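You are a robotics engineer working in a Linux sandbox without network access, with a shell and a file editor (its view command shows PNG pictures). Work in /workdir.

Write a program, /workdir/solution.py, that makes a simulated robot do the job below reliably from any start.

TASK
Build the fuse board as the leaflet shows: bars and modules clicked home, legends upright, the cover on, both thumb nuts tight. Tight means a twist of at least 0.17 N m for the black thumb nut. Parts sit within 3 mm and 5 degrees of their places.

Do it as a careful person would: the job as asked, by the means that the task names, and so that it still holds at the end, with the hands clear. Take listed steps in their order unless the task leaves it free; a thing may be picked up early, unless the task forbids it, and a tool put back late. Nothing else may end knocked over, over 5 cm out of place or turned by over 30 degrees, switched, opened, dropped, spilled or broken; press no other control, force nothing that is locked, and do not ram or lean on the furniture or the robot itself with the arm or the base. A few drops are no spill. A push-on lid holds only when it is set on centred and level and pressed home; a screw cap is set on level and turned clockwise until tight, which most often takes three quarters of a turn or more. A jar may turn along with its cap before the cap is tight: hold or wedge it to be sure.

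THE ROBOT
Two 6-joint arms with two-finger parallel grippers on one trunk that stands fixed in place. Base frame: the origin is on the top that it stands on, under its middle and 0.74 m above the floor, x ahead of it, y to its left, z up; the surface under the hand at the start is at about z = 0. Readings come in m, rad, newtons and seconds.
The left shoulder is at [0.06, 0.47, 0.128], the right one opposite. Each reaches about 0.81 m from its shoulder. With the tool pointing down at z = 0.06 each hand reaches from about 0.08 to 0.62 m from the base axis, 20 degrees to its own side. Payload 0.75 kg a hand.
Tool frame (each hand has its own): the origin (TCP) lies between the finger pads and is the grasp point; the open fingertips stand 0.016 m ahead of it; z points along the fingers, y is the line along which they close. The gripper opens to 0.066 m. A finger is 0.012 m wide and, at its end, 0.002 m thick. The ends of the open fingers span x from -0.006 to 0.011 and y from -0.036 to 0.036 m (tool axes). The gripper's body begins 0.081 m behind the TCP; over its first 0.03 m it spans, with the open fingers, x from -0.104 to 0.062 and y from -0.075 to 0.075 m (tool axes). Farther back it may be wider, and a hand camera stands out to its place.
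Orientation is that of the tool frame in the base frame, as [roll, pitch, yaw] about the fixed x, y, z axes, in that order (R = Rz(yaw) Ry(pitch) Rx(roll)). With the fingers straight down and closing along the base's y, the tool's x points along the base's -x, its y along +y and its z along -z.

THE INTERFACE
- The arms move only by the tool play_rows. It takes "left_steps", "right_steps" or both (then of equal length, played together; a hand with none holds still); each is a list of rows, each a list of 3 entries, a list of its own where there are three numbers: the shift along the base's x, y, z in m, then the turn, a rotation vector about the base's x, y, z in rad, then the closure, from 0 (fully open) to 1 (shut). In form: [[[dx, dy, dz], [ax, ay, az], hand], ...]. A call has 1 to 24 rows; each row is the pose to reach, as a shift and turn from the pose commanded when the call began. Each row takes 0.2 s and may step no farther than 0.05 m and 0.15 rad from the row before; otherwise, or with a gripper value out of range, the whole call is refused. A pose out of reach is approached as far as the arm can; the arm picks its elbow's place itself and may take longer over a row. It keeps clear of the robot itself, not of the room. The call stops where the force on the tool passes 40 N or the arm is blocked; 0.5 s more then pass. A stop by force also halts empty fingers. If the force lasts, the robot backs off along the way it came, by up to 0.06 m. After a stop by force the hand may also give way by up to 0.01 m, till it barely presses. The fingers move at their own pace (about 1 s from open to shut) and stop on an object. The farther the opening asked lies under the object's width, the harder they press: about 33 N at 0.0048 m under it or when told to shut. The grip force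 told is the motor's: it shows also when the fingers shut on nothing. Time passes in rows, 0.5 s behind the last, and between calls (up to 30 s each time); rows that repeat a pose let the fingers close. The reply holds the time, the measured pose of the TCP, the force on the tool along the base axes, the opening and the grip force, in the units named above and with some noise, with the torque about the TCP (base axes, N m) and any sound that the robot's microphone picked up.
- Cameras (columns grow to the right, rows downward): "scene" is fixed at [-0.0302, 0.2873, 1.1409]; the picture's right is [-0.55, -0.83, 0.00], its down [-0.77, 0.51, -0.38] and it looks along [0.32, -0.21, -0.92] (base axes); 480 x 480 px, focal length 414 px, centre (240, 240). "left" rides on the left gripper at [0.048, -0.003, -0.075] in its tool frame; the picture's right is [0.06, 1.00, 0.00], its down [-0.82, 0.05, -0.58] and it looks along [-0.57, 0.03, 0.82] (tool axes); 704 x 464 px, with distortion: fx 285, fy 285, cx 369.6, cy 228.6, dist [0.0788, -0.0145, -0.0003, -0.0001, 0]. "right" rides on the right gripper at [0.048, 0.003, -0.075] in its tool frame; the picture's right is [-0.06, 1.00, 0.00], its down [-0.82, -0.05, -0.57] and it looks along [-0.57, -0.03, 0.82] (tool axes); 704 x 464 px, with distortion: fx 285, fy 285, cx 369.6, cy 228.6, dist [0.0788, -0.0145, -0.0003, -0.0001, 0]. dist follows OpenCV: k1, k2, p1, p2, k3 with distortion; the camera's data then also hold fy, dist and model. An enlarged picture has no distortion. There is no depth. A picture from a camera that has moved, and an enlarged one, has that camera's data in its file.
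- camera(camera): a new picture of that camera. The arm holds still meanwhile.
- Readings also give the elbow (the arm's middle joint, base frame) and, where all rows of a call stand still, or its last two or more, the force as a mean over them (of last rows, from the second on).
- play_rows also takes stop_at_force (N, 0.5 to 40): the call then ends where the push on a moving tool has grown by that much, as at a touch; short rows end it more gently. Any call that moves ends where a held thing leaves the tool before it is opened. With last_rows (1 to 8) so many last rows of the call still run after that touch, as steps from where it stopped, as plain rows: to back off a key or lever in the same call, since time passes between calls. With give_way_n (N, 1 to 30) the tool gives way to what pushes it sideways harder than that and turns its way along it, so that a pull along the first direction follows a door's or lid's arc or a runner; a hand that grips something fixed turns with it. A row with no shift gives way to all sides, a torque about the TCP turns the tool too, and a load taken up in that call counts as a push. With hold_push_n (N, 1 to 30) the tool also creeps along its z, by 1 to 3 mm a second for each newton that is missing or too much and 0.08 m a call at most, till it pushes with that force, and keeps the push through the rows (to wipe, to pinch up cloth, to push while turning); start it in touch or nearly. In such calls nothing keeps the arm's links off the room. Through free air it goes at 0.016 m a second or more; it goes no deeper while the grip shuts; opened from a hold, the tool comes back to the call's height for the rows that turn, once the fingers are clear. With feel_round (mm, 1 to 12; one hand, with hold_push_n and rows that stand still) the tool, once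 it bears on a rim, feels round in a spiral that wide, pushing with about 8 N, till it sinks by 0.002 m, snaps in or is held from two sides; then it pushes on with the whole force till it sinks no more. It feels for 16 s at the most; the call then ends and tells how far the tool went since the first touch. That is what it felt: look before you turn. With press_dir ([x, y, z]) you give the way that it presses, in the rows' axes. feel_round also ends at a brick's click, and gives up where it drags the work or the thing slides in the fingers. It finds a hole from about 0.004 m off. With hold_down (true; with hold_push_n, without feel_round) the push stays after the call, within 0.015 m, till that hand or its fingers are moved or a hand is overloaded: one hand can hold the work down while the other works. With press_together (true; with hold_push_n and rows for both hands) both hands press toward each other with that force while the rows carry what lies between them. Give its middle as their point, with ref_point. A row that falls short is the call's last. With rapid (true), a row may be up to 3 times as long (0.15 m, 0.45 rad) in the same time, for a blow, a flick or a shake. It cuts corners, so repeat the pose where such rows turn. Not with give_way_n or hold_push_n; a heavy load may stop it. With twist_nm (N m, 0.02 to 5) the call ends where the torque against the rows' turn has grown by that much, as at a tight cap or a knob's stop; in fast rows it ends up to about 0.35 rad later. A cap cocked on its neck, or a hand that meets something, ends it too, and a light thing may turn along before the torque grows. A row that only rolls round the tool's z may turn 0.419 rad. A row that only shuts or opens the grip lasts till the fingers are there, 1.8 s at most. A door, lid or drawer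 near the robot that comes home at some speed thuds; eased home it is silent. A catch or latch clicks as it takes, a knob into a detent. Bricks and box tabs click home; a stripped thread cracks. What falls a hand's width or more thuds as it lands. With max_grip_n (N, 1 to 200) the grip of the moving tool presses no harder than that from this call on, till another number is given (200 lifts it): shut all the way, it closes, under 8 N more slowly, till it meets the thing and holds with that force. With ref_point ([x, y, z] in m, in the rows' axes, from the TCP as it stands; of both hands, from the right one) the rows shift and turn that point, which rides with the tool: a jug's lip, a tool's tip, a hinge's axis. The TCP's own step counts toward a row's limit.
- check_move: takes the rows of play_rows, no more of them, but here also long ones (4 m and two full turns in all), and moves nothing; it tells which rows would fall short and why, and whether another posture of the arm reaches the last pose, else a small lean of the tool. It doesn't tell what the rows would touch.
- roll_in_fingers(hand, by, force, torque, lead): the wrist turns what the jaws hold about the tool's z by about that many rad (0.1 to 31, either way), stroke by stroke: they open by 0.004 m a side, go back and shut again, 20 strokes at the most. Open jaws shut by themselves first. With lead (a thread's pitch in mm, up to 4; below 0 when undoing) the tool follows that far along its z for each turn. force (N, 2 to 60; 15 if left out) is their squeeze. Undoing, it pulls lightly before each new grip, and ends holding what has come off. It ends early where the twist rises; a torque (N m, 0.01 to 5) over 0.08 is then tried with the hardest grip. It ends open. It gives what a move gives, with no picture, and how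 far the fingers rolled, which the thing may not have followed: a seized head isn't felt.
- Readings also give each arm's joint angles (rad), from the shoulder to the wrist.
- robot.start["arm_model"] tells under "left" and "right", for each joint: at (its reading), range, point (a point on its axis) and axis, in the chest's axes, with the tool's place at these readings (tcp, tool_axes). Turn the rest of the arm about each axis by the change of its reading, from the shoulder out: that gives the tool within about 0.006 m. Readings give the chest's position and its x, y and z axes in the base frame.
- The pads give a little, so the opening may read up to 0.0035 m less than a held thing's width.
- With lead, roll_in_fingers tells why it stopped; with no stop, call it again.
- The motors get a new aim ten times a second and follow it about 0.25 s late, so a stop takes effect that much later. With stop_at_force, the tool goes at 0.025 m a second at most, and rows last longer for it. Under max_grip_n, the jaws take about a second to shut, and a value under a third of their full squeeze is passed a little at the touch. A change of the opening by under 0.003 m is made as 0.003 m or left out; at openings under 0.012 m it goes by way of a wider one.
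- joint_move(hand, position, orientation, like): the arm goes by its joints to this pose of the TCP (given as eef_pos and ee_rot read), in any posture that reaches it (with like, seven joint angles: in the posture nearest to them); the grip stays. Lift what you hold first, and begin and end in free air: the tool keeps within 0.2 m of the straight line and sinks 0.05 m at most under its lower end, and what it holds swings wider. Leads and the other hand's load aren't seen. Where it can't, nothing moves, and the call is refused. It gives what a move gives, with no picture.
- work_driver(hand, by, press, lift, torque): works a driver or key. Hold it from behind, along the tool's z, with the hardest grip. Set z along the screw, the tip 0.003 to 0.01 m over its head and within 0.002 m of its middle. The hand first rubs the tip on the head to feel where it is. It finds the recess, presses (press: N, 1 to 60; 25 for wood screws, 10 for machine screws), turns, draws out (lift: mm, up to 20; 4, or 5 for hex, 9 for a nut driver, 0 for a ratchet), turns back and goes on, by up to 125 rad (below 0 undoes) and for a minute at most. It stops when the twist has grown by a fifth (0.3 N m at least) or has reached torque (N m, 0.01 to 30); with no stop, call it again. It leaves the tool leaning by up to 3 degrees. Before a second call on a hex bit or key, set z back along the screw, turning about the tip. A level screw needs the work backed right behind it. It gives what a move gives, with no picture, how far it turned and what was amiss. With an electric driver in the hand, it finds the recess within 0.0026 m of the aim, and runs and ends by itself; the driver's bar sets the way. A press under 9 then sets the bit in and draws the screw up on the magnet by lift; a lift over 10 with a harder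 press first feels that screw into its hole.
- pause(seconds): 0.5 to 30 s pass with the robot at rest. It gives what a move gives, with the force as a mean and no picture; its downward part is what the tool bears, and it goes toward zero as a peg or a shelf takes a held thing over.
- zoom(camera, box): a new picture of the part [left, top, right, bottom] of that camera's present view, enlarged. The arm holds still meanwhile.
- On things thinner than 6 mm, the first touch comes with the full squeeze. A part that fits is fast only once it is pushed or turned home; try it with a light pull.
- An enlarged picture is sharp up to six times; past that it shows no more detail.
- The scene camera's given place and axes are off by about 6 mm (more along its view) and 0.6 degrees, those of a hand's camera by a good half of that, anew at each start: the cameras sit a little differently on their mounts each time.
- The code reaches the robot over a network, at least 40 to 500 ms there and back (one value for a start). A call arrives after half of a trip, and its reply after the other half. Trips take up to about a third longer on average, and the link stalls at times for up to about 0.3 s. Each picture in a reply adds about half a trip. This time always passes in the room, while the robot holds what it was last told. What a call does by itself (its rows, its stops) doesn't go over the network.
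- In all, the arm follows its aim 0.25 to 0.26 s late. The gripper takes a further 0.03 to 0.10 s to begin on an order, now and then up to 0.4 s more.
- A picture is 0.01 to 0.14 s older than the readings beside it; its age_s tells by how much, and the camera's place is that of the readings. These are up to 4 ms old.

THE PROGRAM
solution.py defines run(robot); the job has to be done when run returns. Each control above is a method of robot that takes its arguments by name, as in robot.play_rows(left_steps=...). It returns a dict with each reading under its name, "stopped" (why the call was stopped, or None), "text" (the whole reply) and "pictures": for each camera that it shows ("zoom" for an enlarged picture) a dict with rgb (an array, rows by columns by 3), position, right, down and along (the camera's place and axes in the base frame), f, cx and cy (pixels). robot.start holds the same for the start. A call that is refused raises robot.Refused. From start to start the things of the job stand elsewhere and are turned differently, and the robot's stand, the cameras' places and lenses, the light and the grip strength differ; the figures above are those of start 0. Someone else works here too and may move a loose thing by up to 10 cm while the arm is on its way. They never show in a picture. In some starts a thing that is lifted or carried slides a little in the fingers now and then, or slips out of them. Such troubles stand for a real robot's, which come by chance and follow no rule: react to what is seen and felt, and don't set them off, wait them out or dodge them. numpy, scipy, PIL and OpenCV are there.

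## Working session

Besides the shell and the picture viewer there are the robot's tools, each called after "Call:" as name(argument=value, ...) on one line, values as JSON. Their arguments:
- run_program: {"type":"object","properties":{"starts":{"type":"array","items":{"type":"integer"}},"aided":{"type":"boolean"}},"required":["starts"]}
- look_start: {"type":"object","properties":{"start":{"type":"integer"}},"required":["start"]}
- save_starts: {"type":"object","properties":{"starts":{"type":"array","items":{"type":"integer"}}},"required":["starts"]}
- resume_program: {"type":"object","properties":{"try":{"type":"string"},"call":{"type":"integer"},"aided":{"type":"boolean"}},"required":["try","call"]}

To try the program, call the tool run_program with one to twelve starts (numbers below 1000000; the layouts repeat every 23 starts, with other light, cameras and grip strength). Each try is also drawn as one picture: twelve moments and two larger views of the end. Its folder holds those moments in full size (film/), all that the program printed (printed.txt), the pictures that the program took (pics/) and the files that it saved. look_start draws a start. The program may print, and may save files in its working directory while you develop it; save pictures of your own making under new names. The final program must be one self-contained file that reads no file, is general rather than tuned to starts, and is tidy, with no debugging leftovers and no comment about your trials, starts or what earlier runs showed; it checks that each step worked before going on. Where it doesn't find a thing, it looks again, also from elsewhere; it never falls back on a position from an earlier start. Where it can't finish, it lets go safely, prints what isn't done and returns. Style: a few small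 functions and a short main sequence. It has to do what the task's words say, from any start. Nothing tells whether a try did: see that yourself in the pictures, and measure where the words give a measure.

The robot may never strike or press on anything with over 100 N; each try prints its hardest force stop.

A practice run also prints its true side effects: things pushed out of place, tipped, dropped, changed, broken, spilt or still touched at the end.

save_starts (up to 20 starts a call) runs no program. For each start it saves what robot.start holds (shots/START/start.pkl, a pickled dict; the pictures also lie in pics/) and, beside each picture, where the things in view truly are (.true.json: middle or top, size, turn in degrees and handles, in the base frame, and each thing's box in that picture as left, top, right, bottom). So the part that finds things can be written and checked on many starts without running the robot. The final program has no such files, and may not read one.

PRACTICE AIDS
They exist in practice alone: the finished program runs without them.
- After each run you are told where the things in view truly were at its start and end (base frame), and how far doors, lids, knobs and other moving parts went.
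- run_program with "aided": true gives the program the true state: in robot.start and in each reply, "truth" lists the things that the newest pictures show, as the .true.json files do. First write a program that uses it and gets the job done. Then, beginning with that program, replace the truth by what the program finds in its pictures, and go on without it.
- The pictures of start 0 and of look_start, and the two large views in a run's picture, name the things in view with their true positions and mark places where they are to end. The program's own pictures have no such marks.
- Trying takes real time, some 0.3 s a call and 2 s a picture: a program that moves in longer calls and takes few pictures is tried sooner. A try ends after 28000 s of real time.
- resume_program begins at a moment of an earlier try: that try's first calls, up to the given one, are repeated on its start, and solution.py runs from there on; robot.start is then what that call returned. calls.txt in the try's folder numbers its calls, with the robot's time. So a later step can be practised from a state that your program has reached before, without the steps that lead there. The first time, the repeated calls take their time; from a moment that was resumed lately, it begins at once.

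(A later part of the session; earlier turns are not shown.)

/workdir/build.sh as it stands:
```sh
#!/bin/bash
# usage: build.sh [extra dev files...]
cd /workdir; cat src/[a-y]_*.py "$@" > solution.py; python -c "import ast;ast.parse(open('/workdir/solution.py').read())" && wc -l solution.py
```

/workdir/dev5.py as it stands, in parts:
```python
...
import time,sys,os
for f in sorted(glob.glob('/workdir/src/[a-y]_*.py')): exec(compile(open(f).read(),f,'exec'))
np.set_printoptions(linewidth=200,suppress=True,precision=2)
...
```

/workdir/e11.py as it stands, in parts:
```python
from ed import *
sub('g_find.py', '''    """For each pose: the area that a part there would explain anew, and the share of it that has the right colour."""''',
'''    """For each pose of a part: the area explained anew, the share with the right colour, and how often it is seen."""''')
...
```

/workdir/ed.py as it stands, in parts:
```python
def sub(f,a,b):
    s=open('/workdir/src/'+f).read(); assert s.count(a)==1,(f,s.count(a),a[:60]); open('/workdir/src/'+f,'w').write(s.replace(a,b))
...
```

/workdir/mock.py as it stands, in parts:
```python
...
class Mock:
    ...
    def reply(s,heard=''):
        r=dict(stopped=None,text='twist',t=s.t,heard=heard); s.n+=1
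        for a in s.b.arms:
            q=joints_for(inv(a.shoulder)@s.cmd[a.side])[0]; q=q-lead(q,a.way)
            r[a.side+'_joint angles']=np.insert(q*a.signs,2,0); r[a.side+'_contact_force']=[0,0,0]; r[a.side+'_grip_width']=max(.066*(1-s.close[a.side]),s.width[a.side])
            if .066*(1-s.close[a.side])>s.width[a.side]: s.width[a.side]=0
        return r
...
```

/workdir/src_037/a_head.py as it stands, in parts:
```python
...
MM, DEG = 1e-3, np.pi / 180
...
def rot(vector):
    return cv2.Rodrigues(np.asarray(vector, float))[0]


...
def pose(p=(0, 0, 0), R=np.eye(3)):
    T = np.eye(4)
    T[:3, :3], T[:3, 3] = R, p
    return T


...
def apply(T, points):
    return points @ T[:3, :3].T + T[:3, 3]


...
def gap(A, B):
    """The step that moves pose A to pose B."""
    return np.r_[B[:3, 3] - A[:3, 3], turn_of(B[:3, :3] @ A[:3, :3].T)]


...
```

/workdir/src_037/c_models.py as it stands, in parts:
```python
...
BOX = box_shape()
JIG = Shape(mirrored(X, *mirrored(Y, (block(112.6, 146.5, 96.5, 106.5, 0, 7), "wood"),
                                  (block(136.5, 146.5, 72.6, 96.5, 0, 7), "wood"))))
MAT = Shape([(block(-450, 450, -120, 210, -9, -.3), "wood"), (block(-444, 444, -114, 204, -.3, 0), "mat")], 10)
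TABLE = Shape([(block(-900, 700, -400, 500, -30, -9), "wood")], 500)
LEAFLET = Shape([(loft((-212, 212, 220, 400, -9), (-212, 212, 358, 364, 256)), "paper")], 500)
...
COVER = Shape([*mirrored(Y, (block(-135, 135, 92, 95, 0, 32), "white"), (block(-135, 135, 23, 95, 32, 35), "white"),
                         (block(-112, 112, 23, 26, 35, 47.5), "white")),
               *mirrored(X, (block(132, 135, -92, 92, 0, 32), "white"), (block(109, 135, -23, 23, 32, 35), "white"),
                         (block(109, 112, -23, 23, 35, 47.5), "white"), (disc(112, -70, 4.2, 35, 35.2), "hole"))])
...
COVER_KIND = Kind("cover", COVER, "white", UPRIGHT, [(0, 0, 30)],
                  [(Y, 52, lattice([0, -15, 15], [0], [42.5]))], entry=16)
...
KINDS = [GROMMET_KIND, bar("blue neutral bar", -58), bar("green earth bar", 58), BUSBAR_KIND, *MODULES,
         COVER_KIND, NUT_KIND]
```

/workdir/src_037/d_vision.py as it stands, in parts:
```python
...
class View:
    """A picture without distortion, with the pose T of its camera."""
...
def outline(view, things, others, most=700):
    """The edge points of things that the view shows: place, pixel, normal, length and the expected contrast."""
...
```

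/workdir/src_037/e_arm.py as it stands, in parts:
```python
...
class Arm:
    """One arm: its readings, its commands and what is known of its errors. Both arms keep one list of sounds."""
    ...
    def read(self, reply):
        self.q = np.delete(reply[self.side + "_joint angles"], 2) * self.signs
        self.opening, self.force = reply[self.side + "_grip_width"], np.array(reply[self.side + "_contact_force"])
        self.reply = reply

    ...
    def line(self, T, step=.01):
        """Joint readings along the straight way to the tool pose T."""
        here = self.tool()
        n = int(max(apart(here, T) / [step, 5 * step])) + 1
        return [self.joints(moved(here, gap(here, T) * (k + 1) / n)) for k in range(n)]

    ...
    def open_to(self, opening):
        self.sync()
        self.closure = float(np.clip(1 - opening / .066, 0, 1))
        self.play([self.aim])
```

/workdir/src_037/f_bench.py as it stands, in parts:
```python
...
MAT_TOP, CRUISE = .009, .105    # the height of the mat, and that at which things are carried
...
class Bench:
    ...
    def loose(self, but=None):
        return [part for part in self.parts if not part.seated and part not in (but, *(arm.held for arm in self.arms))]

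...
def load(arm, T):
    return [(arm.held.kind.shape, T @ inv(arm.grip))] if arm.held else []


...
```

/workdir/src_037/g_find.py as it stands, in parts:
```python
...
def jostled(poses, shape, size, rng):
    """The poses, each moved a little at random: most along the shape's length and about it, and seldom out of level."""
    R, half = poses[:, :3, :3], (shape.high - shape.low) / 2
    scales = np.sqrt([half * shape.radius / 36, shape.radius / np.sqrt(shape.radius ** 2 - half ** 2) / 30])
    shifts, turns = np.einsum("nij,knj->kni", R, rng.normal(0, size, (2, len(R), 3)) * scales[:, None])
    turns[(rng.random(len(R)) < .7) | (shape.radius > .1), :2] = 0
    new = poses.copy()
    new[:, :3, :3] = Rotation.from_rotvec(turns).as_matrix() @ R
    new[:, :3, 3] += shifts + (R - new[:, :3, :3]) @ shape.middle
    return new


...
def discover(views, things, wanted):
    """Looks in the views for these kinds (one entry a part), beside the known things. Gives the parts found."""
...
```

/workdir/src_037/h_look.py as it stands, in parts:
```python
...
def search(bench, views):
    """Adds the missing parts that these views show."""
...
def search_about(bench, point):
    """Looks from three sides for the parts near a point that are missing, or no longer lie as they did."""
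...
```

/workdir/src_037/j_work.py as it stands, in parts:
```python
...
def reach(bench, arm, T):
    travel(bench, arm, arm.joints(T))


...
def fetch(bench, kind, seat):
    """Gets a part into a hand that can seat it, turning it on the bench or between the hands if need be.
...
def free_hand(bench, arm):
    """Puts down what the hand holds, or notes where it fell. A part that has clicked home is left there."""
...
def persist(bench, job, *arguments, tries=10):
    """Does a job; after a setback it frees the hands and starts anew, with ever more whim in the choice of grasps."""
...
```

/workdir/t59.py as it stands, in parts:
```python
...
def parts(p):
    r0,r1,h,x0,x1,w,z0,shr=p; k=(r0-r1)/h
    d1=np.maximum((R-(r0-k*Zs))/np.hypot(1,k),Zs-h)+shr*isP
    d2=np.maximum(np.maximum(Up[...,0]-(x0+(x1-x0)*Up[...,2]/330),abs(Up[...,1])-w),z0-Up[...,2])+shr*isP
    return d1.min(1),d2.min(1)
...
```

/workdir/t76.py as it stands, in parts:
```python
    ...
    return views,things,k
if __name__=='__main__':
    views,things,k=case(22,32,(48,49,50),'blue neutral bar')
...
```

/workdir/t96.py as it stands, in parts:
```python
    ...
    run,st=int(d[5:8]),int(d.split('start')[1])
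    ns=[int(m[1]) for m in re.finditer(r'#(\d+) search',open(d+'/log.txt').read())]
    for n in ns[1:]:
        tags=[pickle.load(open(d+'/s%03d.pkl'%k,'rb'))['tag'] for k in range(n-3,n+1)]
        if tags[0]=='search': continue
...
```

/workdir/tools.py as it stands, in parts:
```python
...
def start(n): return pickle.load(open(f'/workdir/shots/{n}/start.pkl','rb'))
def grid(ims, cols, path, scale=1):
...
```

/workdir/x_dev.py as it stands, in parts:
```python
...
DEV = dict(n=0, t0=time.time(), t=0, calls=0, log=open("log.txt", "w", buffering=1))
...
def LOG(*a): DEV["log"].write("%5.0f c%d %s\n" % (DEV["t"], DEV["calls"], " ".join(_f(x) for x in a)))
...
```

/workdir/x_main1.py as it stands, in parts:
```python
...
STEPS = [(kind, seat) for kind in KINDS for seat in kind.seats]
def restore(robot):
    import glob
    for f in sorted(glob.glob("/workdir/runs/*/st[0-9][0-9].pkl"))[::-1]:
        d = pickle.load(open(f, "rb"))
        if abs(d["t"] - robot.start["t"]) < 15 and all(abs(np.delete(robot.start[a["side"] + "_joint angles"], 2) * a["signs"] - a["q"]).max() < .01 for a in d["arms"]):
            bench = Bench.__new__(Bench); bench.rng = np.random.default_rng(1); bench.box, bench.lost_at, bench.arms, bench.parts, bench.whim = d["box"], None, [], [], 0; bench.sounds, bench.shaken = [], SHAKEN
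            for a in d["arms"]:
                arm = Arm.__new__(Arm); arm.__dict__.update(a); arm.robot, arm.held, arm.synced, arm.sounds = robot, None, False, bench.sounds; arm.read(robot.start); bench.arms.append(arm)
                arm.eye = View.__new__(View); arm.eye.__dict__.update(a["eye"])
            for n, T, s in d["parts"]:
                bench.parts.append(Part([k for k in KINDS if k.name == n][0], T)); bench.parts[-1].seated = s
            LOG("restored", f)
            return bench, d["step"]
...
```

```bash
cd /workdir && export OMP_NUM_THREADS=1 && cat > x_drop.py <<'E'


def true_cover(bench):
    for arm in bench.arms:
        for t in DEV.get("truth", []):
            if "cover" in t["name"]:
                return "TRUE %s yaw %s tilt %s %s" % (t["centre"], t["yaw"], t["tilt"], t["foot_top_z"])
_listen2 = Arm.listen
def listen2(self, reply):
    _listen2(self, reply)
    if reply.get("truth"): DEV["truth"] = reply["truth"]
Arm.listen = listen2
def let_fall(bench, x, y, yaw, up):
    seat = bench.box @ COVER_KIND.seats[0]
    arm, target = fetch(bench, COVER_KIND, seat)
    T = pose(target[:3, 3] * [1, 1, 0] + [x * MM, y * MM, CRUISE + up * MM], rot(Z * yaw * DEG) @ target[:3, :3])
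    reach(bench, arm, T @ arm.grip)
    part = arm.held
    arm.open_to(.066); arm.open_to(0)
    LOG("dropped", x, y, yaw, up, arm.opening)
    arm.opening = 0
    free_hand(bench, arm)
def run(robot):
    done = ""
    try:
        bench, _ = restore(robot); DEV['bench'] = bench
        q = open("/workdir/dropq.txt").read().split("\n"); open("/workdir/dropq.txt", "w").write("\n".join(q[1:]))
        mode, *drop = q[0].split()
        let_fall(bench, *map(float, drop))
        seat = bench.box @ COVER_KIND.seats[0]
        if mode == "look":
            point = bench.lost_at
            for k in range(2):
                search_about(bench, point)
                for p in bench.loose():
                    if p.kind is COVER_KIND:
                        LOG("EST", apply(p.T, COVER.middle), np.arctan2(p.T[1, 0], p.T[0, 0]) / DEG, np.arccos(p.T[2, 2]) / DEG, true_cover(bench)); bench.parts.remove(p)
        else:
            bench.shaken = True
            persist(bench, mount, COVER_KIND, seat); done = "+"
            LOG("END", true_cover(bench))
            persist(bench, clear_hands, tries=2)
    except Exception:
        LOG(traceback.format_exc()); print(traceback.format_exc().strip().split('\n')[-1][:100])
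    print(done, round(time.time() - DEV["t0"]))
E
./build.sh x_dev.py x_main1.py x_drop.py
cat > dropq.txt <<'E'
look 60 110 40 5
look -30 150 -30 5
look 10 60 70 10
look 0 15 5 0
look 40 190 10 5
E
sed -n 447,451p runs/036_start105/calls.txt; grep -n -B3 "===== 17" runs/036_start105/log.txt; python -c "
import pickle;d=pickle.load(open('runs/036_start105/st17.pkl','rb'));print(d['t'])"
```

```text
2300 solution.py
447 753.6 s zoom
448 754.7 s play_rows
449 756.3 s play_rows
450 758.7 s play_rows
451 759.6 s play_rows
457-  930 c444 REPLY play_rows None snap 
458-  930 c444 force [-0.30 -1.2 32.3]
459-  932 c446 pushed 31 [0.13 -0.27 0.03 -0.29 -0.05 0.01] True
460:  936 c449 ===== 17 cover 2074
935.8
```

```bash
cd /workdir && for s in 105 106 110; do t=$(python -c "
import pickle;print(pickle.load(open('runs/036_start$s/st17.pkl','rb'))['t'])"); echo $s $t; grep " $t s" runs/036_start$s/calls.txt; done
```

```text
105 935.8
566 935.8 s play_rows
106 979.5
599 979.5 s play_rows
110 1051.6
584 1051.6 s play_rows
```

Call:
resume_program(try="036_start105", call=566, aided=true)

```text
start 105: the program ran to its end; ended at 936 s after 0 calls; force stops 0; side effects: none; picture: runs/038_start105/film.png
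truly, at the start (base frame, m): slide-in grommet middle [0.435, 0.395, 0.021], turned 147.0 degrees; slide-in grommet middle [0.432, 0.442, 0.021], turned -9.0 degrees; slide-in grommet middle [0.522, 0.34, 0.019], turned 149.0 degrees; slide-in grommet middle [0.448, 0.231, 0.021], turned 23.0 degrees; orange busbar middle [0.402, -0.413, 0.021], turned 174.0 degrees; fuse board cover middle [0.305, 0.345, 0.033], turned -90.0 degrees; blue neutral bar middle [0.485, 0.046, 0.016], turned 73.0 degrees; green earth bar middle [0.432, 0.013, 0.016], turned -95.0 degrees; red main switch middle [0.245, -0.155, 0.047], turned -90.0 degrees; white trip switch middle [0.37, -0.155, 0.047], turned -90.0 degrees; black breaker middle [0.37, -0.318, 0.047], turned -90.0 degrees; purple breaker middle [0.245, -0.22, 0.047], turned -90.0 degrees; purple breaker middle [0.37, -0.367, 0.047], turned -90.0 degrees; yellow breaker middle [0.245, -0.318, 0.047], turned -90.0 degrees; blue breaker middle [0.37, -0.269, 0.047], turned -90.0 degrees; blue breaker middle [0.245, -0.367, 0.047], turned -90.0 degrees
truly, at the end (base frame, m): slide-in grommet middle [0.399, 0.072, 0.026], turned 90.0 degrees; slide-in grommet middle [0.398, 0.132, 0.026], turned -89.0 degrees; slide-in grommet middle [0.399, 0.012, 0.026], turned 90.0 degrees; slide-in grommet middle [0.4, -0.048, 0.026], turned -89.0 degrees; orange busbar middle [0.263, 0.041, 0.025], turned -89.0 degrees; fuse board cover middle [0.305, 0.345, 0.033], turned -90.0 degrees; blue neutral bar middle [0.366, 0.099, 0.025], turned 90.0 degrees; green earth bar middle [0.367, -0.017, 0.025], turned -89.0 degrees; red main switch middle [0.305, 0.13, 0.058], turned -89.0 degrees; white trip switch middle [0.305, 0.094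, 0.058], turned -89.0 degrees; black breaker middle [0.305, 0.068, 0.058], turned -89.0 degrees; purple breaker middle [0.306, 0.05, 0.058], turned -89.0 degrees; purple breaker middle [0.306, 0.032, 0.058], turned -89.0 degrees; yellow breaker middle [0.306, 0.014, 0.058], turned -89.0 degrees; blue breaker middle [0.306, -0.004, 0.058], turned -89.0 degrees; blue breaker middle [0.306, -0.023, 0.058], turned -89.0 degrees
EOFError: Ran out of input
 1600
```

```bash
cd /workdir; tail -12 runs/038_start105/log.txt; find runs -name 'st[0-9][0-9].pkl' -size -1k | head; df -h /workdir | tail -1; cat dropq.txt
```

```text
    0 c0 Traceback (most recent call last):
  File "solution.py", line 2281, in run
    bench, _ = restore(robot); DEV['bench'] = bench
               ~~~~~~~^^^^^^^
  File "solution.py", line 2217, in restore
    d = pickle.load(open(f, "rb"))
EOFError: Ran out of input

runs/017_start0/st00.pkl
runs/017_start7/st00.pkl
runs/017_start2/st00.pkl
runs/017_start20/st00.pkl
/dev/vda        252G   17G   65G  21% /
look 60 110 40 5
look -30 150 -30 5
look 10 60 70 10
look 0 15 5 0
look 40 190 10 5
```

```bash
cd /workdir && export OMP_NUM_THREADS=1 && find runs -name 'st[0-9][0-9].pkl' -size -1k -delete && python - <<'E'
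s=open('x_dev.py').read()
print('def restore' in s, 'def restore' in open('x_main1.py').read())
for f in ('x_dev.py','x_main1.py'):
    s=open(f).read()
    a='''    for f in sorted(glob.glob("/workdir/runs/*/st[0-9][0-9].pkl"))[::-1]:
        d = pickle.load(open(f, "rb"))
        if abs(d["t"] - robot.start["t"]) < 15 and all(abs(np.delete(robot.start[a["side"] + "_joint angles"], 2) * a["signs"] - a["q"]).max() < .01 for a in d["arms"]):
'''
    b='''    def far(f):
        d = pickle.load(open(f, "rb"))
        return abs(d["t"] - robot.start["t"]) / 100 + sum(abs(np.delete(robot.start[a["side"] + "_joint angles"], 2) * a["signs"] - a["q"]).max() for a in d["arms"])
    for f in [min(glob.glob("/workdir/runs/0[3-9]*/st[0-9][0-9].pkl"), key=far)]:
        d = pickle.load(open(f, "rb")); LOG("match", far(f), robot.start["t"])
        if True:
'''
    if a in s: open(f,'w').write(s.replace(a,b)); print('patched',f)
E
./build.sh x_dev.py x_main1.py x_drop.py
```

```text
False True
patched x_main1.py
2303 solution.py
```

Call:
resume_program(try="036_start105", call=566, aided=true)

```text
start 105: the program ran to its end; ended at 992 s after 30 calls; force stops 0; side effects: none; picture: runs/039_start105/film.png
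truly, at the start (base frame, m): slide-in grommet middle [0.435, 0.395, 0.021], turned 147.0 degrees; slide-in grommet middle [0.432, 0.442, 0.021], turned -9.0 degrees; slide-in grommet middle [0.522, 0.34, 0.019], turned 149.0 degrees; slide-in grommet middle [0.448, 0.231, 0.021], turned 23.0 degrees; orange busbar middle [0.402, -0.413, 0.021], turned 174.0 degrees; fuse board cover middle [0.305, 0.345, 0.033], turned -90.0 degrees; blue neutral bar middle [0.485, 0.046, 0.016], turned 73.0 degrees; green earth bar middle [0.432, 0.013, 0.016], turned -95.0 degrees; red main switch middle [0.245, -0.155, 0.047], turned -90.0 degrees; white trip switch middle [0.37, -0.155, 0.047], turned -90.0 degrees; black breaker middle [0.37, -0.318, 0.047], turned -90.0 degrees; purple breaker middle [0.245, -0.22, 0.047], turned -90.0 degrees; purple breaker middle [0.37, -0.367, 0.047], turned -90.0 degrees; yellow breaker middle [0.245, -0.318, 0.047], turned -90.0 degrees; blue breaker middle [0.37, -0.269, 0.047], turned -90.0 degrees; blue breaker middle [0.245, -0.367, 0.047], turned -90.0 degrees
truly, at the end (base frame, m): slide-in grommet middle [0.399, 0.072, 0.026], turned 90.0 degrees; slide-in grommet middle [0.398, 0.132, 0.026], turned -89.0 degrees; slide-in grommet middle [0.399, 0.012, 0.026], turned 90.0 degrees; slide-in grommet middle [0.4, -0.048, 0.026], turned -89.0 degrees; orange busbar middle [0.263, 0.041, 0.025], turned -89.0 degrees; fuse board cover middle [0.361, 0.152, 0.074], turned -49.0 degrees; blue neutral bar middle [0.366, 0.099, 0.025], turned 90.0 degrees; green earth bar middle [0.367, -0.017, 0.025], turned -89.0 degrees; red main switch middle [0.305, 0.13, 0.058], turned -89.0 degrees; white trip switch middle [0.305, 0.094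, 0.058], turned -89.0 degrees; black breaker middle [0.305, 0.068, 0.058], turned -89.0 degrees; purple breaker middle [0.306, 0.05, 0.058], turned -89.0 degrees; purple breaker middle [0.306, 0.032, 0.058], turned -89.0 degrees; yellow breaker middle [0.306, 0.014, 0.058], turned -89.0 degrees; blue breaker middle [0.306, -0.004, 0.058], turned -89.0 degrees; blue breaker middle [0.306, -0.023, 0.058], turned -89.0 degrees
 72
```

```bash
cd /workdir; grep -E "match|restored|dropped|=>|EST" runs/039_start105/log.txt | cut -c1-200
```

```text
    0 c0 match 0.01 935.8
    0 c0 restored /workdir/runs/036_start105/st17.pkl
  959 c12 dropped 60.0 110.0 40.0 5.0 0.00
  992 c22 => cover [416.3 83.5 71.0] [0.00 -0.02 1.00] 0.21 7072.5 0.80
  992 c22 EST [0.42 0.08 0.09] -50.1 0.00 TRUE [0.361, 0.152, 0.074] yaw -49.0 tilt 28 [0.009, 0.139]
```

Call:
resume_program(try="036_start105", call=566, aided=true)

```text
start 105: the program ran to its end; ended at 981 s after 29 calls; force stops 0; side effects: none; picture: runs/040_start105/film.png
truly, at the start (base frame, m): slide-in grommet middle [0.435, 0.395, 0.021], turned 147.0 degrees; slide-in grommet middle [0.432, 0.442, 0.021], turned -9.0 degrees; slide-in grommet middle [0.522, 0.34, 0.019], turned 149.0 degrees; slide-in grommet middle [0.448, 0.231, 0.021], turned 23.0 degrees; orange busbar middle [0.402, -0.413, 0.021], turned 174.0 degrees; fuse board cover middle [0.305, 0.345, 0.033], turned -90.0 degrees; blue neutral bar middle [0.485, 0.046, 0.016], turned 73.0 degrees; green earth bar middle [0.432, 0.013, 0.016], turned -95.0 degrees; red main switch middle [0.245, -0.155, 0.047], turned -90.0 degrees; white trip switch middle [0.37, -0.155, 0.047], turned -90.0 degrees; black breaker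 middle [0.37, -0.318, 0.047], turned -90.0 degrees; purple breaker middle [0.245, -0.22, 0.047], turned -90.0 degrees; purple breaker middle [0.37, -0.367, 0.047], turned -90.0 degrees; yellow breaker middle [0.245, -0.318, 0.047], turned -90.0 degrees; blue breaker middle [0.37, -0.269, 0.047], turned -90.0 degrees; blue breaker middle [0.245, -0.367, 0.047], turned -90.0 degrees
truly, at the end (base frame, m): slide-in grommet middle [0.399, 0.072, 0.026], turned 90.0 degrees; slide-in grommet middle [0.398, 0.132, 0.026], turned -89.0 degrees; slide-in grommet middle [0.399, 0.012, 0.026], turned 90.0 degrees; slide-in grommet middle [0.4, -0.048, 0.026], turned -89.0 degrees; orange busbar middle [0.263, 0.041, 0.025], turned -89.0 degrees; fuse board cover middle [0.264, 0.184, 0.074], turned -118.0 degrees; blue neutral bar middle [0.366, 0.099, 0.025], turned 90.0 degrees; green earth bar middle [0.367, -0.017, 0.025], turned -89.0 degrees; red main switch middle [0.305, 0.13, 0.058], turned -89.0 degrees; white trip switch middle [0.305, 0.094, 0.058], turned -89.0 degrees; black breaker middle [0.305, 0.068, 0.058], turned -89.0 degrees; purple breaker middle [0.305, 0.05, 0.058], turned -89.0 degrees; purple breaker middle [0.306, 0.032, 0.058], turned -89.0 degrees; yellow breaker middle [0.306, 0.014, 0.058], turned -89.0 degrees; blue breaker middle [0.306, -0.004, 0.058], turned -89.0 degrees; grey blank module middle [0.306, -0.058, 0.054], turned -89.0 degrees
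 60
```

Call:
resume_program(try="036_start105", call=566, aided=true)

```text
start 105: the program ran to its end; ended at 986 s after 29 calls; force stops 0; side effects: none; picture: runs/041_start105/film.png
truly, at the start (base frame, m): slide-in grommet middle [0.435, 0.395, 0.021], turned 147.0 degrees; slide-in grommet middle [0.432, 0.442, 0.021], turned -9.0 degrees; slide-in grommet middle [0.522, 0.34, 0.019], turned 149.0 degrees; slide-in grommet middle [0.448, 0.231, 0.021], turned 23.0 degrees; orange busbar middle [0.402, -0.413, 0.021], turned 174.0 degrees; fuse board cover middle [0.305, 0.345, 0.033], turned -90.0 degrees; blue neutral bar middle [0.485, 0.046, 0.016], turned 73.0 degrees; green earth bar middle [0.432, 0.013, 0.016], turned -95.0 degrees; red main switch middle [0.245, -0.155, 0.047], turned -90.0 degrees; white trip switch middle [0.37, -0.155, 0.047], turned -90.0 degrees; black breaker middle [0.37, -0.318, 0.047], turned -90.0 degrees; purple breaker middle [0.245, -0.22, 0.047], turned -90.0 degrees; purple breaker middle [0.37, -0.367, 0.047], turned -90.0 degrees; yellow breaker middle [0.245, -0.318, 0.047], turned -90.0 degrees; blue breaker middle [0.37, -0.269, 0.047], turned -90.0 degrees; blue breaker middle [0.245, -0.367, 0.047], turned -90.0 degrees
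truly, at the end (base frame, m): slide-in grommet middle [0.399, 0.072, 0.026], turned 90.0 degrees; slide-in grommet middle [0.398, 0.132, 0.026], turned -89.0 degrees; slide-in grommet middle [0.399, 0.012, 0.026], turned 90.0 degrees; slide-in grommet middle [0.4, -0.048, 0.026], turned -89.0 degrees; orange busbar middle [0.263, 0.041, 0.025], turned -89.0 degrees; fuse board cover middle [0.315, 0.118, 0.089], turned -20.0 degrees; blue neutral bar middle [0.366, 0.099, 0.025], turned 90.0 degrees; green earth bar middle [0.367, -0.017, 0.025], turned -89.0 degrees; red main switch middle [0.305, 0.13, 0.058], turned -89.0 degrees; white trip switch middle [0.305, 0.094, 0.058], turned -89.0 degrees; black breaker middle [0.305, 0.068, 0.058], turned -89.0 degrees; blue breaker middle [0.306, -0.004, 0.058], turned -89.0 degrees; blue breaker middle [0.306, -0.023, 0.058], turned -89.0 degrees; green breaker middle [0.306, -0.04, 0.058], turned -89.0 degrees; grey blank module middle [0.306, -0.058, 0.054], turned -89.0 degrees; black thumb nut middle [0.475, 0.185, 0.017], turned -90.0 degrees
 66
```

Call:
resume_program(try="036_start105", call=566, aided=true)

```text
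start 105: the program ran to its end; ended at 984 s after 29 calls; force stops 0; side effects: none; picture: runs/042_start105/film.png
truly, at the start (base frame, m): slide-in grommet middle [0.435, 0.395, 0.021], turned 147.0 degrees; slide-in grommet middle [0.432, 0.442, 0.021], turned -9.0 degrees; slide-in grommet middle [0.522, 0.34, 0.019], turned 149.0 degrees; slide-in grommet middle [0.448, 0.231, 0.021], turned 23.0 degrees; orange busbar middle [0.402, -0.413, 0.021], turned 174.0 degrees; fuse board cover middle [0.305, 0.345, 0.033], turned -90.0 degrees; blue neutral bar middle [0.485, 0.046, 0.016], turned 73.0 degrees; green earth bar middle [0.432, 0.013, 0.016], turned -95.0 degrees; red main switch middle [0.245, -0.155, 0.047], turned -90.0 degrees; white trip switch middle [0.37, -0.155, 0.047], turned -90.0 degrees; black breaker middle [0.37, -0.318, 0.047], turned -90.0 degrees; purple breaker middle [0.245, -0.22, 0.047], turned -90.0 degrees; purple breaker middle [0.37, -0.367, 0.047], turned -90.0 degrees; yellow breaker middle [0.245, -0.318, 0.047], turned -90.0 degrees; blue breaker middle [0.37, -0.269, 0.047], turned -90.0 degrees; blue breaker middle [0.245, -0.367, 0.047], turned -90.0 degrees
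truly, at the end (base frame, m): slide-in grommet middle [0.399, 0.072, 0.026], turned 90.0 degrees; slide-in grommet middle [0.398, 0.132, 0.026], turned -89.0 degrees; slide-in grommet middle [0.399, 0.012, 0.026], turned 90.0 degrees; slide-in grommet middle [0.4, -0.048, 0.026], turned -89.0 degrees; orange busbar middle [0.263, 0.041, 0.025], turned -89.0 degrees; fuse board cover middle [0.3, 0.056, 0.079], turned -85.0 degrees; blue neutral bar middle [0.366, 0.099, 0.025], turned 90.0 degrees; green earth bar middle [0.367, -0.017, 0.025], turned -89.0 degrees; red main switch middle [0.305, 0.13, 0.058], turned -89.0 degrees; white trip switch middle [0.305, 0.094, 0.058], turned -89.0 degrees; black breaker middle [0.305, 0.068, 0.058], turned -89.0 degrees; purple breaker middle [0.306, 0.05, 0.058], turned -89.0 degrees; purple breaker middle [0.306, 0.032, 0.058], turned -89.0 degrees; yellow breaker middle [0.306, 0.014, 0.058], turned -89.0 degrees; blue breaker middle [0.306, -0.004, 0.058], turned -89.0 degrees; blue breaker middle [0.306, -0.023, 0.058], turned -89.0 degrees
 58
```

Call:
resume_program(try="036_start105", call=566, aided=true)

```text
start 105: the program ran to its end; ended at 986 s after 29 calls; force stops 0; side effects: none; picture: runs/043_start105/film.png
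truly, at the start (base frame, m): slide-in grommet middle [0.435, 0.395, 0.021], turned 147.0 degrees; slide-in grommet middle [0.432, 0.442, 0.021], turned -9.0 degrees; slide-in grommet middle [0.522, 0.34, 0.019], turned 149.0 degrees; slide-in grommet middle [0.448, 0.231, 0.021], turned 23.0 degrees; orange busbar middle [0.402, -0.413, 0.021], turned 174.0 degrees; fuse board cover middle [0.305, 0.345, 0.033], turned -90.0 degrees; blue neutral bar middle [0.485, 0.046, 0.016], turned 73.0 degrees; green earth bar middle [0.432, 0.013, 0.016], turned -95.0 degrees; red main switch middle [0.245, -0.155, 0.047], turned -90.0 degrees; white trip switch middle [0.37, -0.155, 0.047], turned -90.0 degrees; black breaker middle [0.37, -0.318, 0.047], turned -90.0 degrees; purple breaker middle [0.245, -0.22, 0.047], turned -90.0 degrees; purple breaker middle [0.37, -0.367, 0.047], turned -90.0 degrees; yellow breaker middle [0.245, -0.318, 0.047], turned -90.0 degrees; blue breaker middle [0.37, -0.269, 0.047], turned -90.0 degrees; blue breaker middle [0.245, -0.367, 0.047], turned -90.0 degrees
truly, at the end (base frame, m): slide-in grommet middle [0.399, 0.072, 0.026], turned 90.0 degrees; slide-in grommet middle [0.398, 0.132, 0.026], turned -89.0 degrees; slide-in grommet middle [0.399, 0.012, 0.026], turned 90.0 degrees; slide-in grommet middle [0.4, -0.048, 0.026], turned -89.0 degrees; orange busbar middle [0.263, 0.041, 0.025], turned -89.0 degrees; fuse board cover middle [0.337, 0.228, 0.075], turned -77.0 degrees; blue neutral bar middle [0.366, 0.099, 0.025], turned 90.0 degrees; green earth bar middle [0.367, -0.017, 0.025], turned -89.0 degrees; red main switch middle [0.305, 0.13, 0.058], turned -89.0 degrees; white trip switch middle [0.305, 0.094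, 0.058], turned -89.0 degrees; black breaker middle [0.305, 0.068, 0.058], turned -89.0 degrees; purple breaker middle [0.306, 0.05, 0.058], turned -89.0 degrees; purple breaker middle [0.306, 0.032, 0.058], turned -89.0 degrees; yellow breaker middle [0.306, 0.014, 0.058], turned -89.0 degrees; blue breaker middle [0.306, -0.004, 0.058], turned -89.0 degrees; blue breaker middle [0.306, -0.023, 0.058], turned -89.0 degrees
 60
```

```bash
cd /workdir; grep -E "dropped|=>|EST|Error" runs/04[0-3]_start105/log.txt | cut -c6-200
```

```text
040_start105/log.txt:  959 c12 dropped -30.0 150.0 -30.0 5.0 0.00
040_start105/log.txt:  970 c18 => cover [322.3 286.2 -3.3] [-0.00 0.07 1.00] 0.21 9957.4 0.80
040_start105/log.txt:  970 c18 EST [0.32 0.29 0.02] 61.4 4.0 TRUE [0.264, 0.184, 0.074] yaw -118.0 tilt 28 [0.009, 0.139]
041_start105/log.txt:  960 c12 dropped 10.0 60.0 70.0 10.0 0.00
041_start105/log.txt:  970 c18 => cover [312.3 109.0 64.7] [0.11 -0.29 0.95] 0.34 21553.6 0.97
041_start105/log.txt:  970 c18 EST [0.31 0.12 0.09] -20.5 18.1 TRUE [0.315, 0.118, 0.089] yaw -20.0 tilt 18 [0.024, 0.154]
041_start105/log.txt:  985 c21 => cover [312.9 109.0 65.9] [0.11 -0.29 0.95] 0.43 22561.4 0.97
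041_start105/log.txt:  985 c21 EST [0.31 0.12 0.09] -20.5 18.3 TRUE [0.315, 0.118, 0.089] yaw -20.0 tilt 18 [0.024, 0.154]
042_start105/log.txt:  960 c12 dropped 0.00 15.0 5.0 0.00 0.00
042_start105/log.txt:  971 c18 => cover [297.5 55.0 55.6] [0.01 0.02 1.00] 0.42 16776.8 0.96
042_start105/log.txt:  971 c18 EST [0.30 0.06 0.08] -85.4 0.00 TRUE [0.3, 0.056, 0.079] yaw -85.0 tilt 1 [0.053, 0.106]
042_start105/log.txt:  984 c21 => cover [298.7 54.6 57.1] [0.01 0.04 1.00] 0.31 15771.7 0.95
042_start105/log.txt:  984 c21 EST [0.30 0.05 0.08] -85.4 0.00 TRUE [0.3, 0.056, 0.079] yaw -85.0 tilt 1 [0.053, 0.106]
043_start105/log.txt:  959 c12 dropped 40.0 190.0 10.0 5.0 0.00
043_start105/log.txt:  970 c18 => cover [329.0 266.8 36.6] [-0.33 -0.02 0.94] 0.32 15864.1 0.88
043_start105/log.txt:  970 c18 EST [0.33 0.27 0.06] 102.0 19.6 TRUE [0.337, 0.228, 0.075] yaw -77.0 tilt 19 [0.009, 0.142]
043_start105/log.txt:  986 c21 => cover [338.5 222.6 59.4] [0.23 -0.01 0.97] 0.25 17909.9 0.91
043_start105/log.txt:  986 c21 EST [0.34 0.23 0.08] -78.7 13.2 TRUE [0.337, 0.228, 0.075] yaw -77.0 tilt 19 [0.009, 0.142]
```

```bash
cd /workdir && export OMP_NUM_THREADS=1 && cat tools.py | head -60; grep -h "#" runs/039_start105/log.txt | cut -c1-60; cat sheet.py
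```

```text
import pickle, json, numpy as np, cv2
from PIL import Image
def start(n): return pickle.load(open(f'/workdir/shots/{n}/start.pkl','rb'))
def grid(ims, cols, path, scale=1):
    h=max(i.shape[0] for i in ims); w=max(i.shape[1] for i in ims)
    rows=(len(ims)+cols-1)//cols
    G=np.zeros((rows*h,cols*w,3),np.uint8)
    for k,i in enumerate(ims):
        if i.ndim==2: i=np.dstack([i]*3)
        G[k//cols*h:k//cols*h+i.shape[0],k%cols*w:k%cols*w+i.shape[1]]=i
    if scale!=1: G=cv2.resize(G,None,fx=scale,fy=scale,interpolation=cv2.INTER_AREA if scale<1 else cv2.INTER_CUBIC)
    Image.fromarray(G).save(path)
import glob
def im(p): return np.array(Image.open(p).convert('RGB'))
def rd(n): return sorted(glob.glob(f'/workdir/runs/{n:03d}_*'))[0]
def pics(n): return sorted(glob.glob(rd(n)+'/pics/*.png'))
from scipy.spatial.transform import Rotation as Rot
def load(n):
    """list of (name, pic dict with rgb, state) of the pictures a run took"""
    L=pickle.load(open(rd(n)+'/log.pkl','rb'))
    P=[p for p in pics(n) if not p.split('/')[-1].startswith('000')]
    out=[];i=0
    for l in L:
        for c,d in l['pics'].items():
            p=P[i]; i+=1; assert c in p,(c,p)
            d=dict(d); d['rgb']=im(p); d['id']=int(p.split('/')[-1][:3]); d['cam']=l['args'].get('camera'); d['kind']=c; d['state']=l['state']; d['n']=l['n']; out.append(d)
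    return out
def gam(a,g=.6): return np.clip(255*(a/255.)**g,0,255).astype(np.uint8)
def lab(a,t):
    a=np.ascontiguousarray(a); cv2.putText(a,str(t),(5,25),0,.8,(255,255,0),2); return a
  945 c4 #1 part cover 0.48 0.97 [2.9 0.34 -0.36 -0.40 0.35 
  948 c6 #2 part cover 0.44 0.96 [-0.15 -0.04 -0.10 -0.30 0.
  972 c19 #5 search
  992 c22 #8 search
from tools import *
import sys
# sheet.py RUN cols scale ST:n,n-m ...
run,cols,scale=int(sys.argv[1]),int(sys.argv[2]),float(sys.argv[3]); out=[]
for a in sys.argv[4:]:
    st,ks=a.split(':'); d=sorted(glob.glob(f'/workdir/runs/{"%03d"%run if run else "*"}_start{st}'))[-1]
    for k in ks.split(','):
        k=list(map(int,k.split('-')))
        for n in range(k[0],k[-1]+1): out.append(im(d+'/s%03d.jpg'%n))
grid(out,cols,'/workdir/v/a.png',scale)
```

```bash
cd /workdir && export OMP_NUM_THREADS=1 && cat > t100.py <<'E'
import sys,glob,pickle,re,time,numpy as np,cv2
from multiprocessing import Pool
src=''.join(open(f).read() for f in sorted(glob.glob('/workdir/src/[a-y]_*.py')))
exec(src)
U=np.repeat([MM,DEG],3)
VERB=False
def LOG(*a): pass
def SHOW(*a): pass
def FOUND(name,T,share,gain,right):
    if VERB: print('   ',name,(apply(T,COVER.middle)/MM).round(),round(np.arctan2(T[1,0],T[0,0])/DEG),round(np.arccos(T[2,2])/DEG),round(share,2),round(gain*1e6),round(right,2))
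    global LAST; LAST=share
SHAPES = dict(box=BOX, jig=JIG, mat=MAT, table=TABLE, leaflet=LEAFLET, **{k.name: k.shape for k in KINDS})
def loadv(f):
    d=pickle.load(open(f,'rb')); v=View.__new__(View); v.rgb=cv2.imdecode(d['png'],1); v.f,v.centre,v.T=d['f'],d['centre'],d['T']
    v.free=np.unpackbits(d['free'])[:np.prod(d['shape'])].reshape(d['shape']); v.image=cv2.GaussianBlur(v.rgb.astype(np.float32),(0,0),.7)+14
    return v,[(SHAPES[n],T) for n,T in d['things']+d['others'] if n and n!='cover']
def cases(runs):
    out=[]
    for r in runs:
        d=glob.glob('/workdir/runs/%03d_*'%r)[0]; L=open(d+'/log.txt').read()
        m=re.findall(r'TRUE (\[.*?\]) yaw (\S+) tilt (\S+)',L)
        if not m: continue
        true=np.r_[eval(m[0][0]),float(m[0][1]),float(m[0][2])]
        for n in re.findall(r'#(\d+) search',L): out.append((r,d,int(n),true))
    return out
def one(c):
    r,d,n,true=c; vs=[loadv(d+'/s%03d.pkl'%k) for k in range(n-2,n+1)]; t=time.time()
    found=discover([v for v,_ in vs],vs[0][1],[COVER_KIND])
    if not found: return '%d/%d none'%(r,n),None
    T=found[0].T; est=np.r_[apply(T,COVER.middle),np.arctan2(T[1,0],T[0,0])/DEG,np.arccos(T[2,2])/DEG]; e=est-true; e[3]=(e[3]+180)%360-180
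    return '%d/%d err %s yaw %.1f tilt %.1f (true %d) share %.2f  %.0fs'%(r,n,(e[:3]/MM).round(),e[3],e[4],true[4],LAST,time.time()-t),T
def draw(v,things,others):
    a = np.ascontiguousarray(np.clip(255 * (v.rgb / 255.) ** .7, 0, 255).astype(np.uint8))
    P, uv, n, L, *_ = outline(v, things, others, 9999); t = np.c_[n[:, 1], -n[:, 0]] * np.minimum(L, 30)[:, None] * .2
    for p, q in zip(uv - t, uv + t): cv2.line(a, tuple(np.int32(p * 16)), tuple(np.int32(q * 16)), (255, 0, 255), 1, cv2.LINE_AA, 4)
    return a
if __name__=='__main__':
    from tools import grid
    C=cases(eval(sys.argv[1])); VERB=len(sys.argv)>2
    R=list(map(one,C)) if VERB else Pool(4).map(one,C,1); ims=[]
    for c,(s,T) in zip(C,R):
        print(s)
        for k in range(c[2]-2,c[2]+1):
            v,th=loadv(c[1]+'/s%03d.pkl'%k); ims.append(draw(v,[(COVER,T)] if T is not None else th[:2],th))
    grid(ims[:30],6,'/workdir/v/a.png',.4)
E
nproc; python t100.py "range(39,44)"
```

```text
1
39/5 none
39/8 err [ 56. -68.  21.] yaw -1.1 tilt -28.0 (true 28) share 0.21  7s
40/5 err [ 60. 101. -54.] yaw 179.4 tilt -24.0 (true 28) share 0.21  9s
40/8 none
41/5 err [-3. -2. -2.] yaw -0.5 tilt 0.1 (true 18) share 0.34  10s
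41/8 err [-2. -2. -1.] yaw -0.5 tilt 0.3 (true 18) share 0.43  14s
42/5 err [-3. -1.  0.] yaw -0.4 tilt -1.0 (true 1) share 0.42  7s
42/8 err [-2. -1.  2.] yaw -0.4 tilt -1.0 (true 1) share 0.31  9s
43/5 err [-10.  47. -16.] yaw 179.0 tilt 0.6 (true 19) share 0.32  10s
43/8 err [ 1. -0.  8.] yaw -1.7 tilt -5.8 (true 19) share 0.25  11s
```

View /workdir/v/a.png

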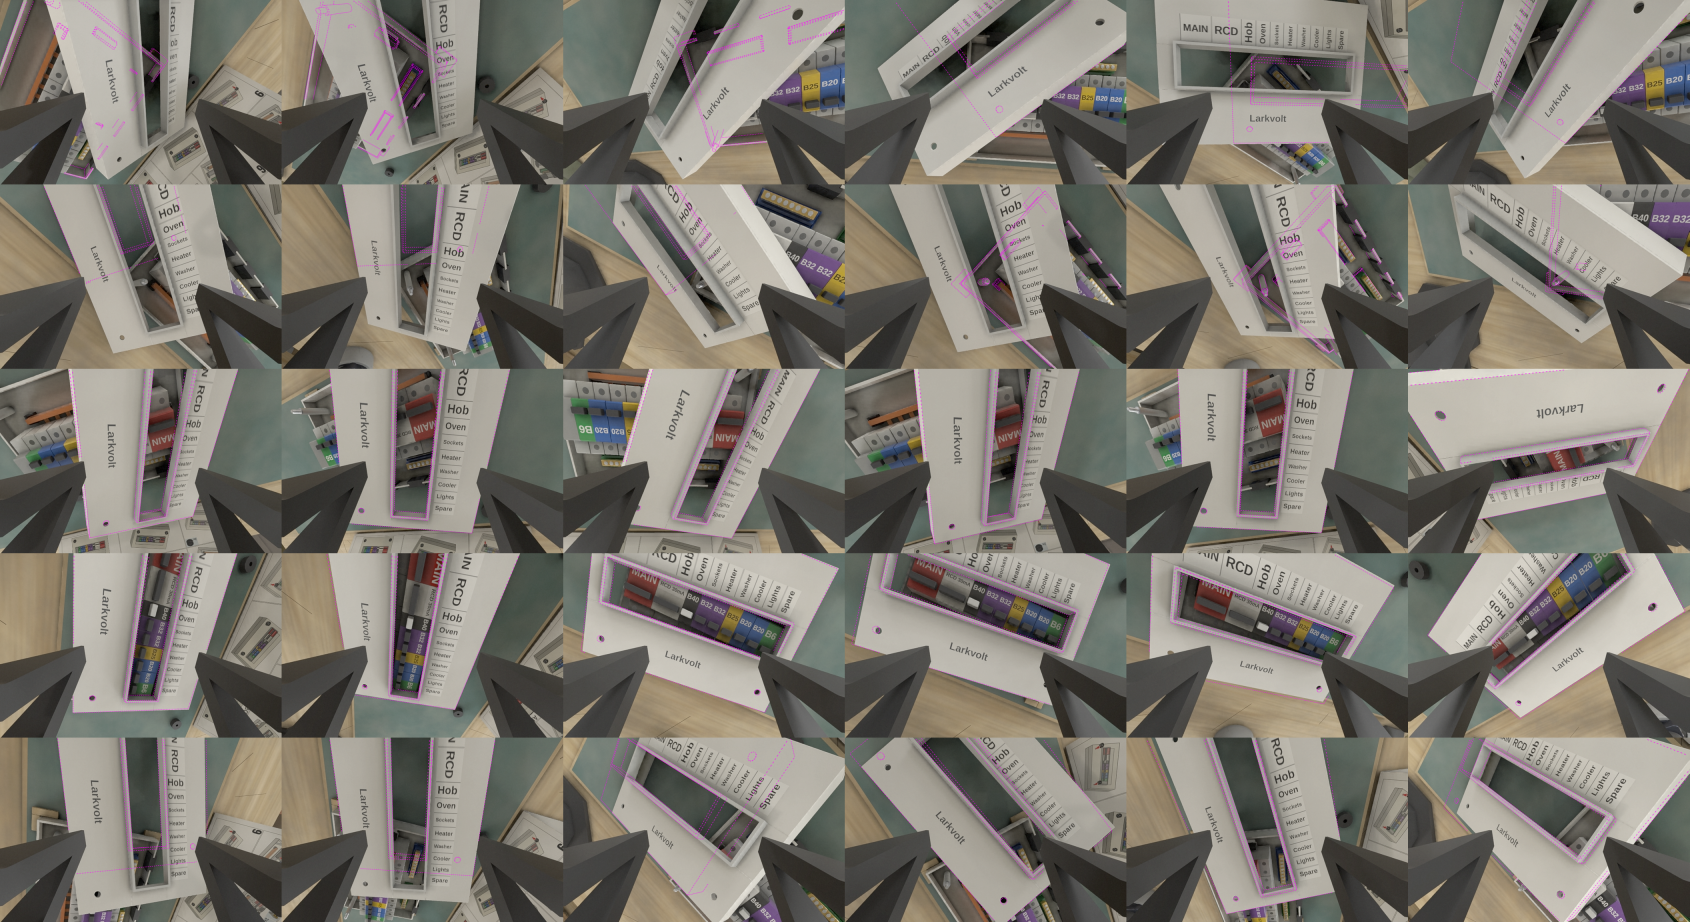

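```bash
cd /workdir && export OMP_NUM_THREADS=1 && sed -i 's/R=list(map(one,C)) if VERB else Pool(4).map(one,C,1)/R=list(map(one,C))/' t100.py && python - <<'E'
from ed import *
sub('g_find.py',"turns[(rng.random(len(R)) < .7) | (shape.radius > .1), :2] = 0","turns[rng.random(len(R)) < .7, :2] = 0")
E
python t100.py "range(39,44)"
```

```text
39/5 err [-2. -3. -0.] yaw -1.4 tilt -0.3 (true 28) share 0.37  4s
39/8 err [-2. -2. -0.] yaw -1.2 tilt -0.1 (true 28) share 0.37  8s
40/5 err [-1. -1. -0.] yaw -0.4 tilt -0.3 (true 28) share 0.37  3s
40/8 err [-1. -1.  0.] yaw -0.5 tilt -0.1 (true 28) share 0.39  5s
41/5 err [-3. -2. -2.] yaw -0.5 tilt 0.0 (true 18) share 0.34  6s
41/8 err [-2. -2. -1.] yaw -0.5 tilt 0.3 (true 18) share 0.42  6s
42/5 err [-3. -1.  0.] yaw -0.3 tilt -1.0 (true 1) share 0.42  3s
42/8 err [-2. -1.  1.] yaw -0.3 tilt -1.0 (true 1) share 0.30  4s
43/5 err [ 0. -2.  0.] yaw -0.9 tilt 0.2 (true 19) share 0.41  4s
43/8 err [ 0. -1. -1.] yaw -0.9 tilt -0.1 (true 19) share 0.44  4s
```

```bash
cd /workdir && export OMP_NUM_THREADS=1 && grep -n "lost_at\|search_about" src/*.py x_*.py | cut -c1-140; grep -E "REPLY.*pop" runs/0[2-3]*/log.txt | cut -c6-120 | head -20
cat > t101.py <<'E'
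from t100 import *
import t100
for d in sorted(glob.glob('/workdir/runs/03[16]_*')+glob.glob('/workdir/runs/027_*')):
    L=open(d+'/log.txt').read(); n=int(re.search(r'#(\d+) search',L).group(1))
    vs=[loadv(d+'/s%03d.pkl'%k) for k in range(n-11,n+1)]
    p=pickle.load(open(d+'/s%03d.pkl'%n,'rb')); old=[T for k,T in p['things'] if k=='cover'][0]
    things=[t for t in vs[0][1] if t[0] in (BOX,JIG,MAT,TABLE,LEAFLET)]
    f=discover([v for v,_ in vs],things,[COVER_KIND])
    print(d[-12:],(gap(old,f[0].T)/U).round(1) if f else None,round(t100.LAST,2),flush=True)
E
timeout 560 python t101.py
```

```text
src/f_bench.py:19:        self.lost_at, self.whim, self.rng = None, 0, np.random.default_rng(0)
src/h_look.py:164:def search_about(bench, point):
src/h_look.py:185:    if bench.lost_at is not None:
src/h_look.py:186:        point, bench.lost_at = bench.lost_at, None
src/h_look.py:187:        search_about(bench, point)
src/h_look.py:202:    bench.lost_at = apply(part.T, part.kind.shape.middle) * [1, 1, 0] + .02 * Z
x_drop.py:32:            point = bench.lost_at
x_drop.py:34:                search_about(bench, point)
x_main1.py:13:            bench = Bench.__new__(Bench); bench.rng = np.random.default_rng(1); bench.box, bench.lost_at, bench.arms, bench.pa
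x_todo_89.py:14:    bench.lost_at = blue.T[:3, 3] * [1, 1, 0] + [0, -.049, .02]
021_start35/log.txt: 1214 c462 REPLY play_rows None pop 
023_start47/log.txt:  720 c334 REPLY play_rows None pop 
027_start73/log.txt:  684 c254 REPLY play_rows None pop 
027_start73/log.txt:  722 c268 REPLY play_rows None pop 
027_start81/log.txt: 2908 c1402 REPLY play_rows None pop 
031_start101/log.txt:  302 c125 REPLY play_rows None pop 
/027_start69 [-0.   0.   0.1 -0.   0.  -0. ] 0.55
/027_start70 [-0.  0. -0.  0. -0.  0.] 0.59
/027_start71 [-0.  0.  0.  0.  0. -0.] 0.61
/027_start73 [ 0.  0.  0.  0. -0.  0.] 0.6
/027_start74 [-0.  0. -0. -0. -0.  0.] 0.6
/027_start75 [-0. -0.  0.  0. -0. -0.] 0.54
/027_start76 [-0. -0.  0.  0.  0. -0.] 0.59
/027_start79 [ 0. -0. -0. -0. -0.  0.] 0.6
/027_start80 [-0. -0.  0. -0.  0. -0.] 0.6
/027_start81 [-0. -0.  0.  0.  0.  0.] 0.57
031_start101 [ 0.  0.  0. -0.  0. -0.] 0.61
031_start104 [-0.  -0.   0.1  0.  -0.  -0. ] 0.59
/031_start77 [-0.  0.  0.  0. -0.  0.] 0.54
/031_start78 [-0.  0.  0. -0.  0.  0.] 0.61
/031_start82 [-0. -0.  0.  0. -0. -0.] 0.58
/031_start83 [ 0.  0. -0. -0.  0. -0.] 0.56
/031_start92 [-0.   0.   0.2  0.   0.  -0. ] 0.57
/031_start96 [ 0.  0.  0.  0.  0. -0.] 0.62
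/031_start98 [ 0.  0. -0.  0.  0.  0.] 0.54
/031_start99 [-0. -0.  0.  0.  0.  0.] 0.61
036_start100 [-0. -0.  0.  0.  0.  0.] 0.55
036_start102 [ 0. -0. -0. -0. -0.  0.] 0.58
036_start103 [ 0.  -0.  -0.1 -0.   0.  -0. ] 0.56
036_start105 [-0. -0. -0. -0.  0. -0.] 0.59
036_start106 [-0.   0.   0.1  0.   0.  -0. ] 0.58
036_start110 [-0. -0. -0.  0. -0.  0.] 0.6
036_start111 [-0. -0.  0.  0. -0. -0.] 0.62
036_start112 [ 0. -0. -0. -0.  0. -0.] 0.58
/036_start95 [ 0.  0. -0. -0.  0. -0.] 0.57
/036_start97 [-0. -0. -0. -0. -0. -0.] 0.55
```

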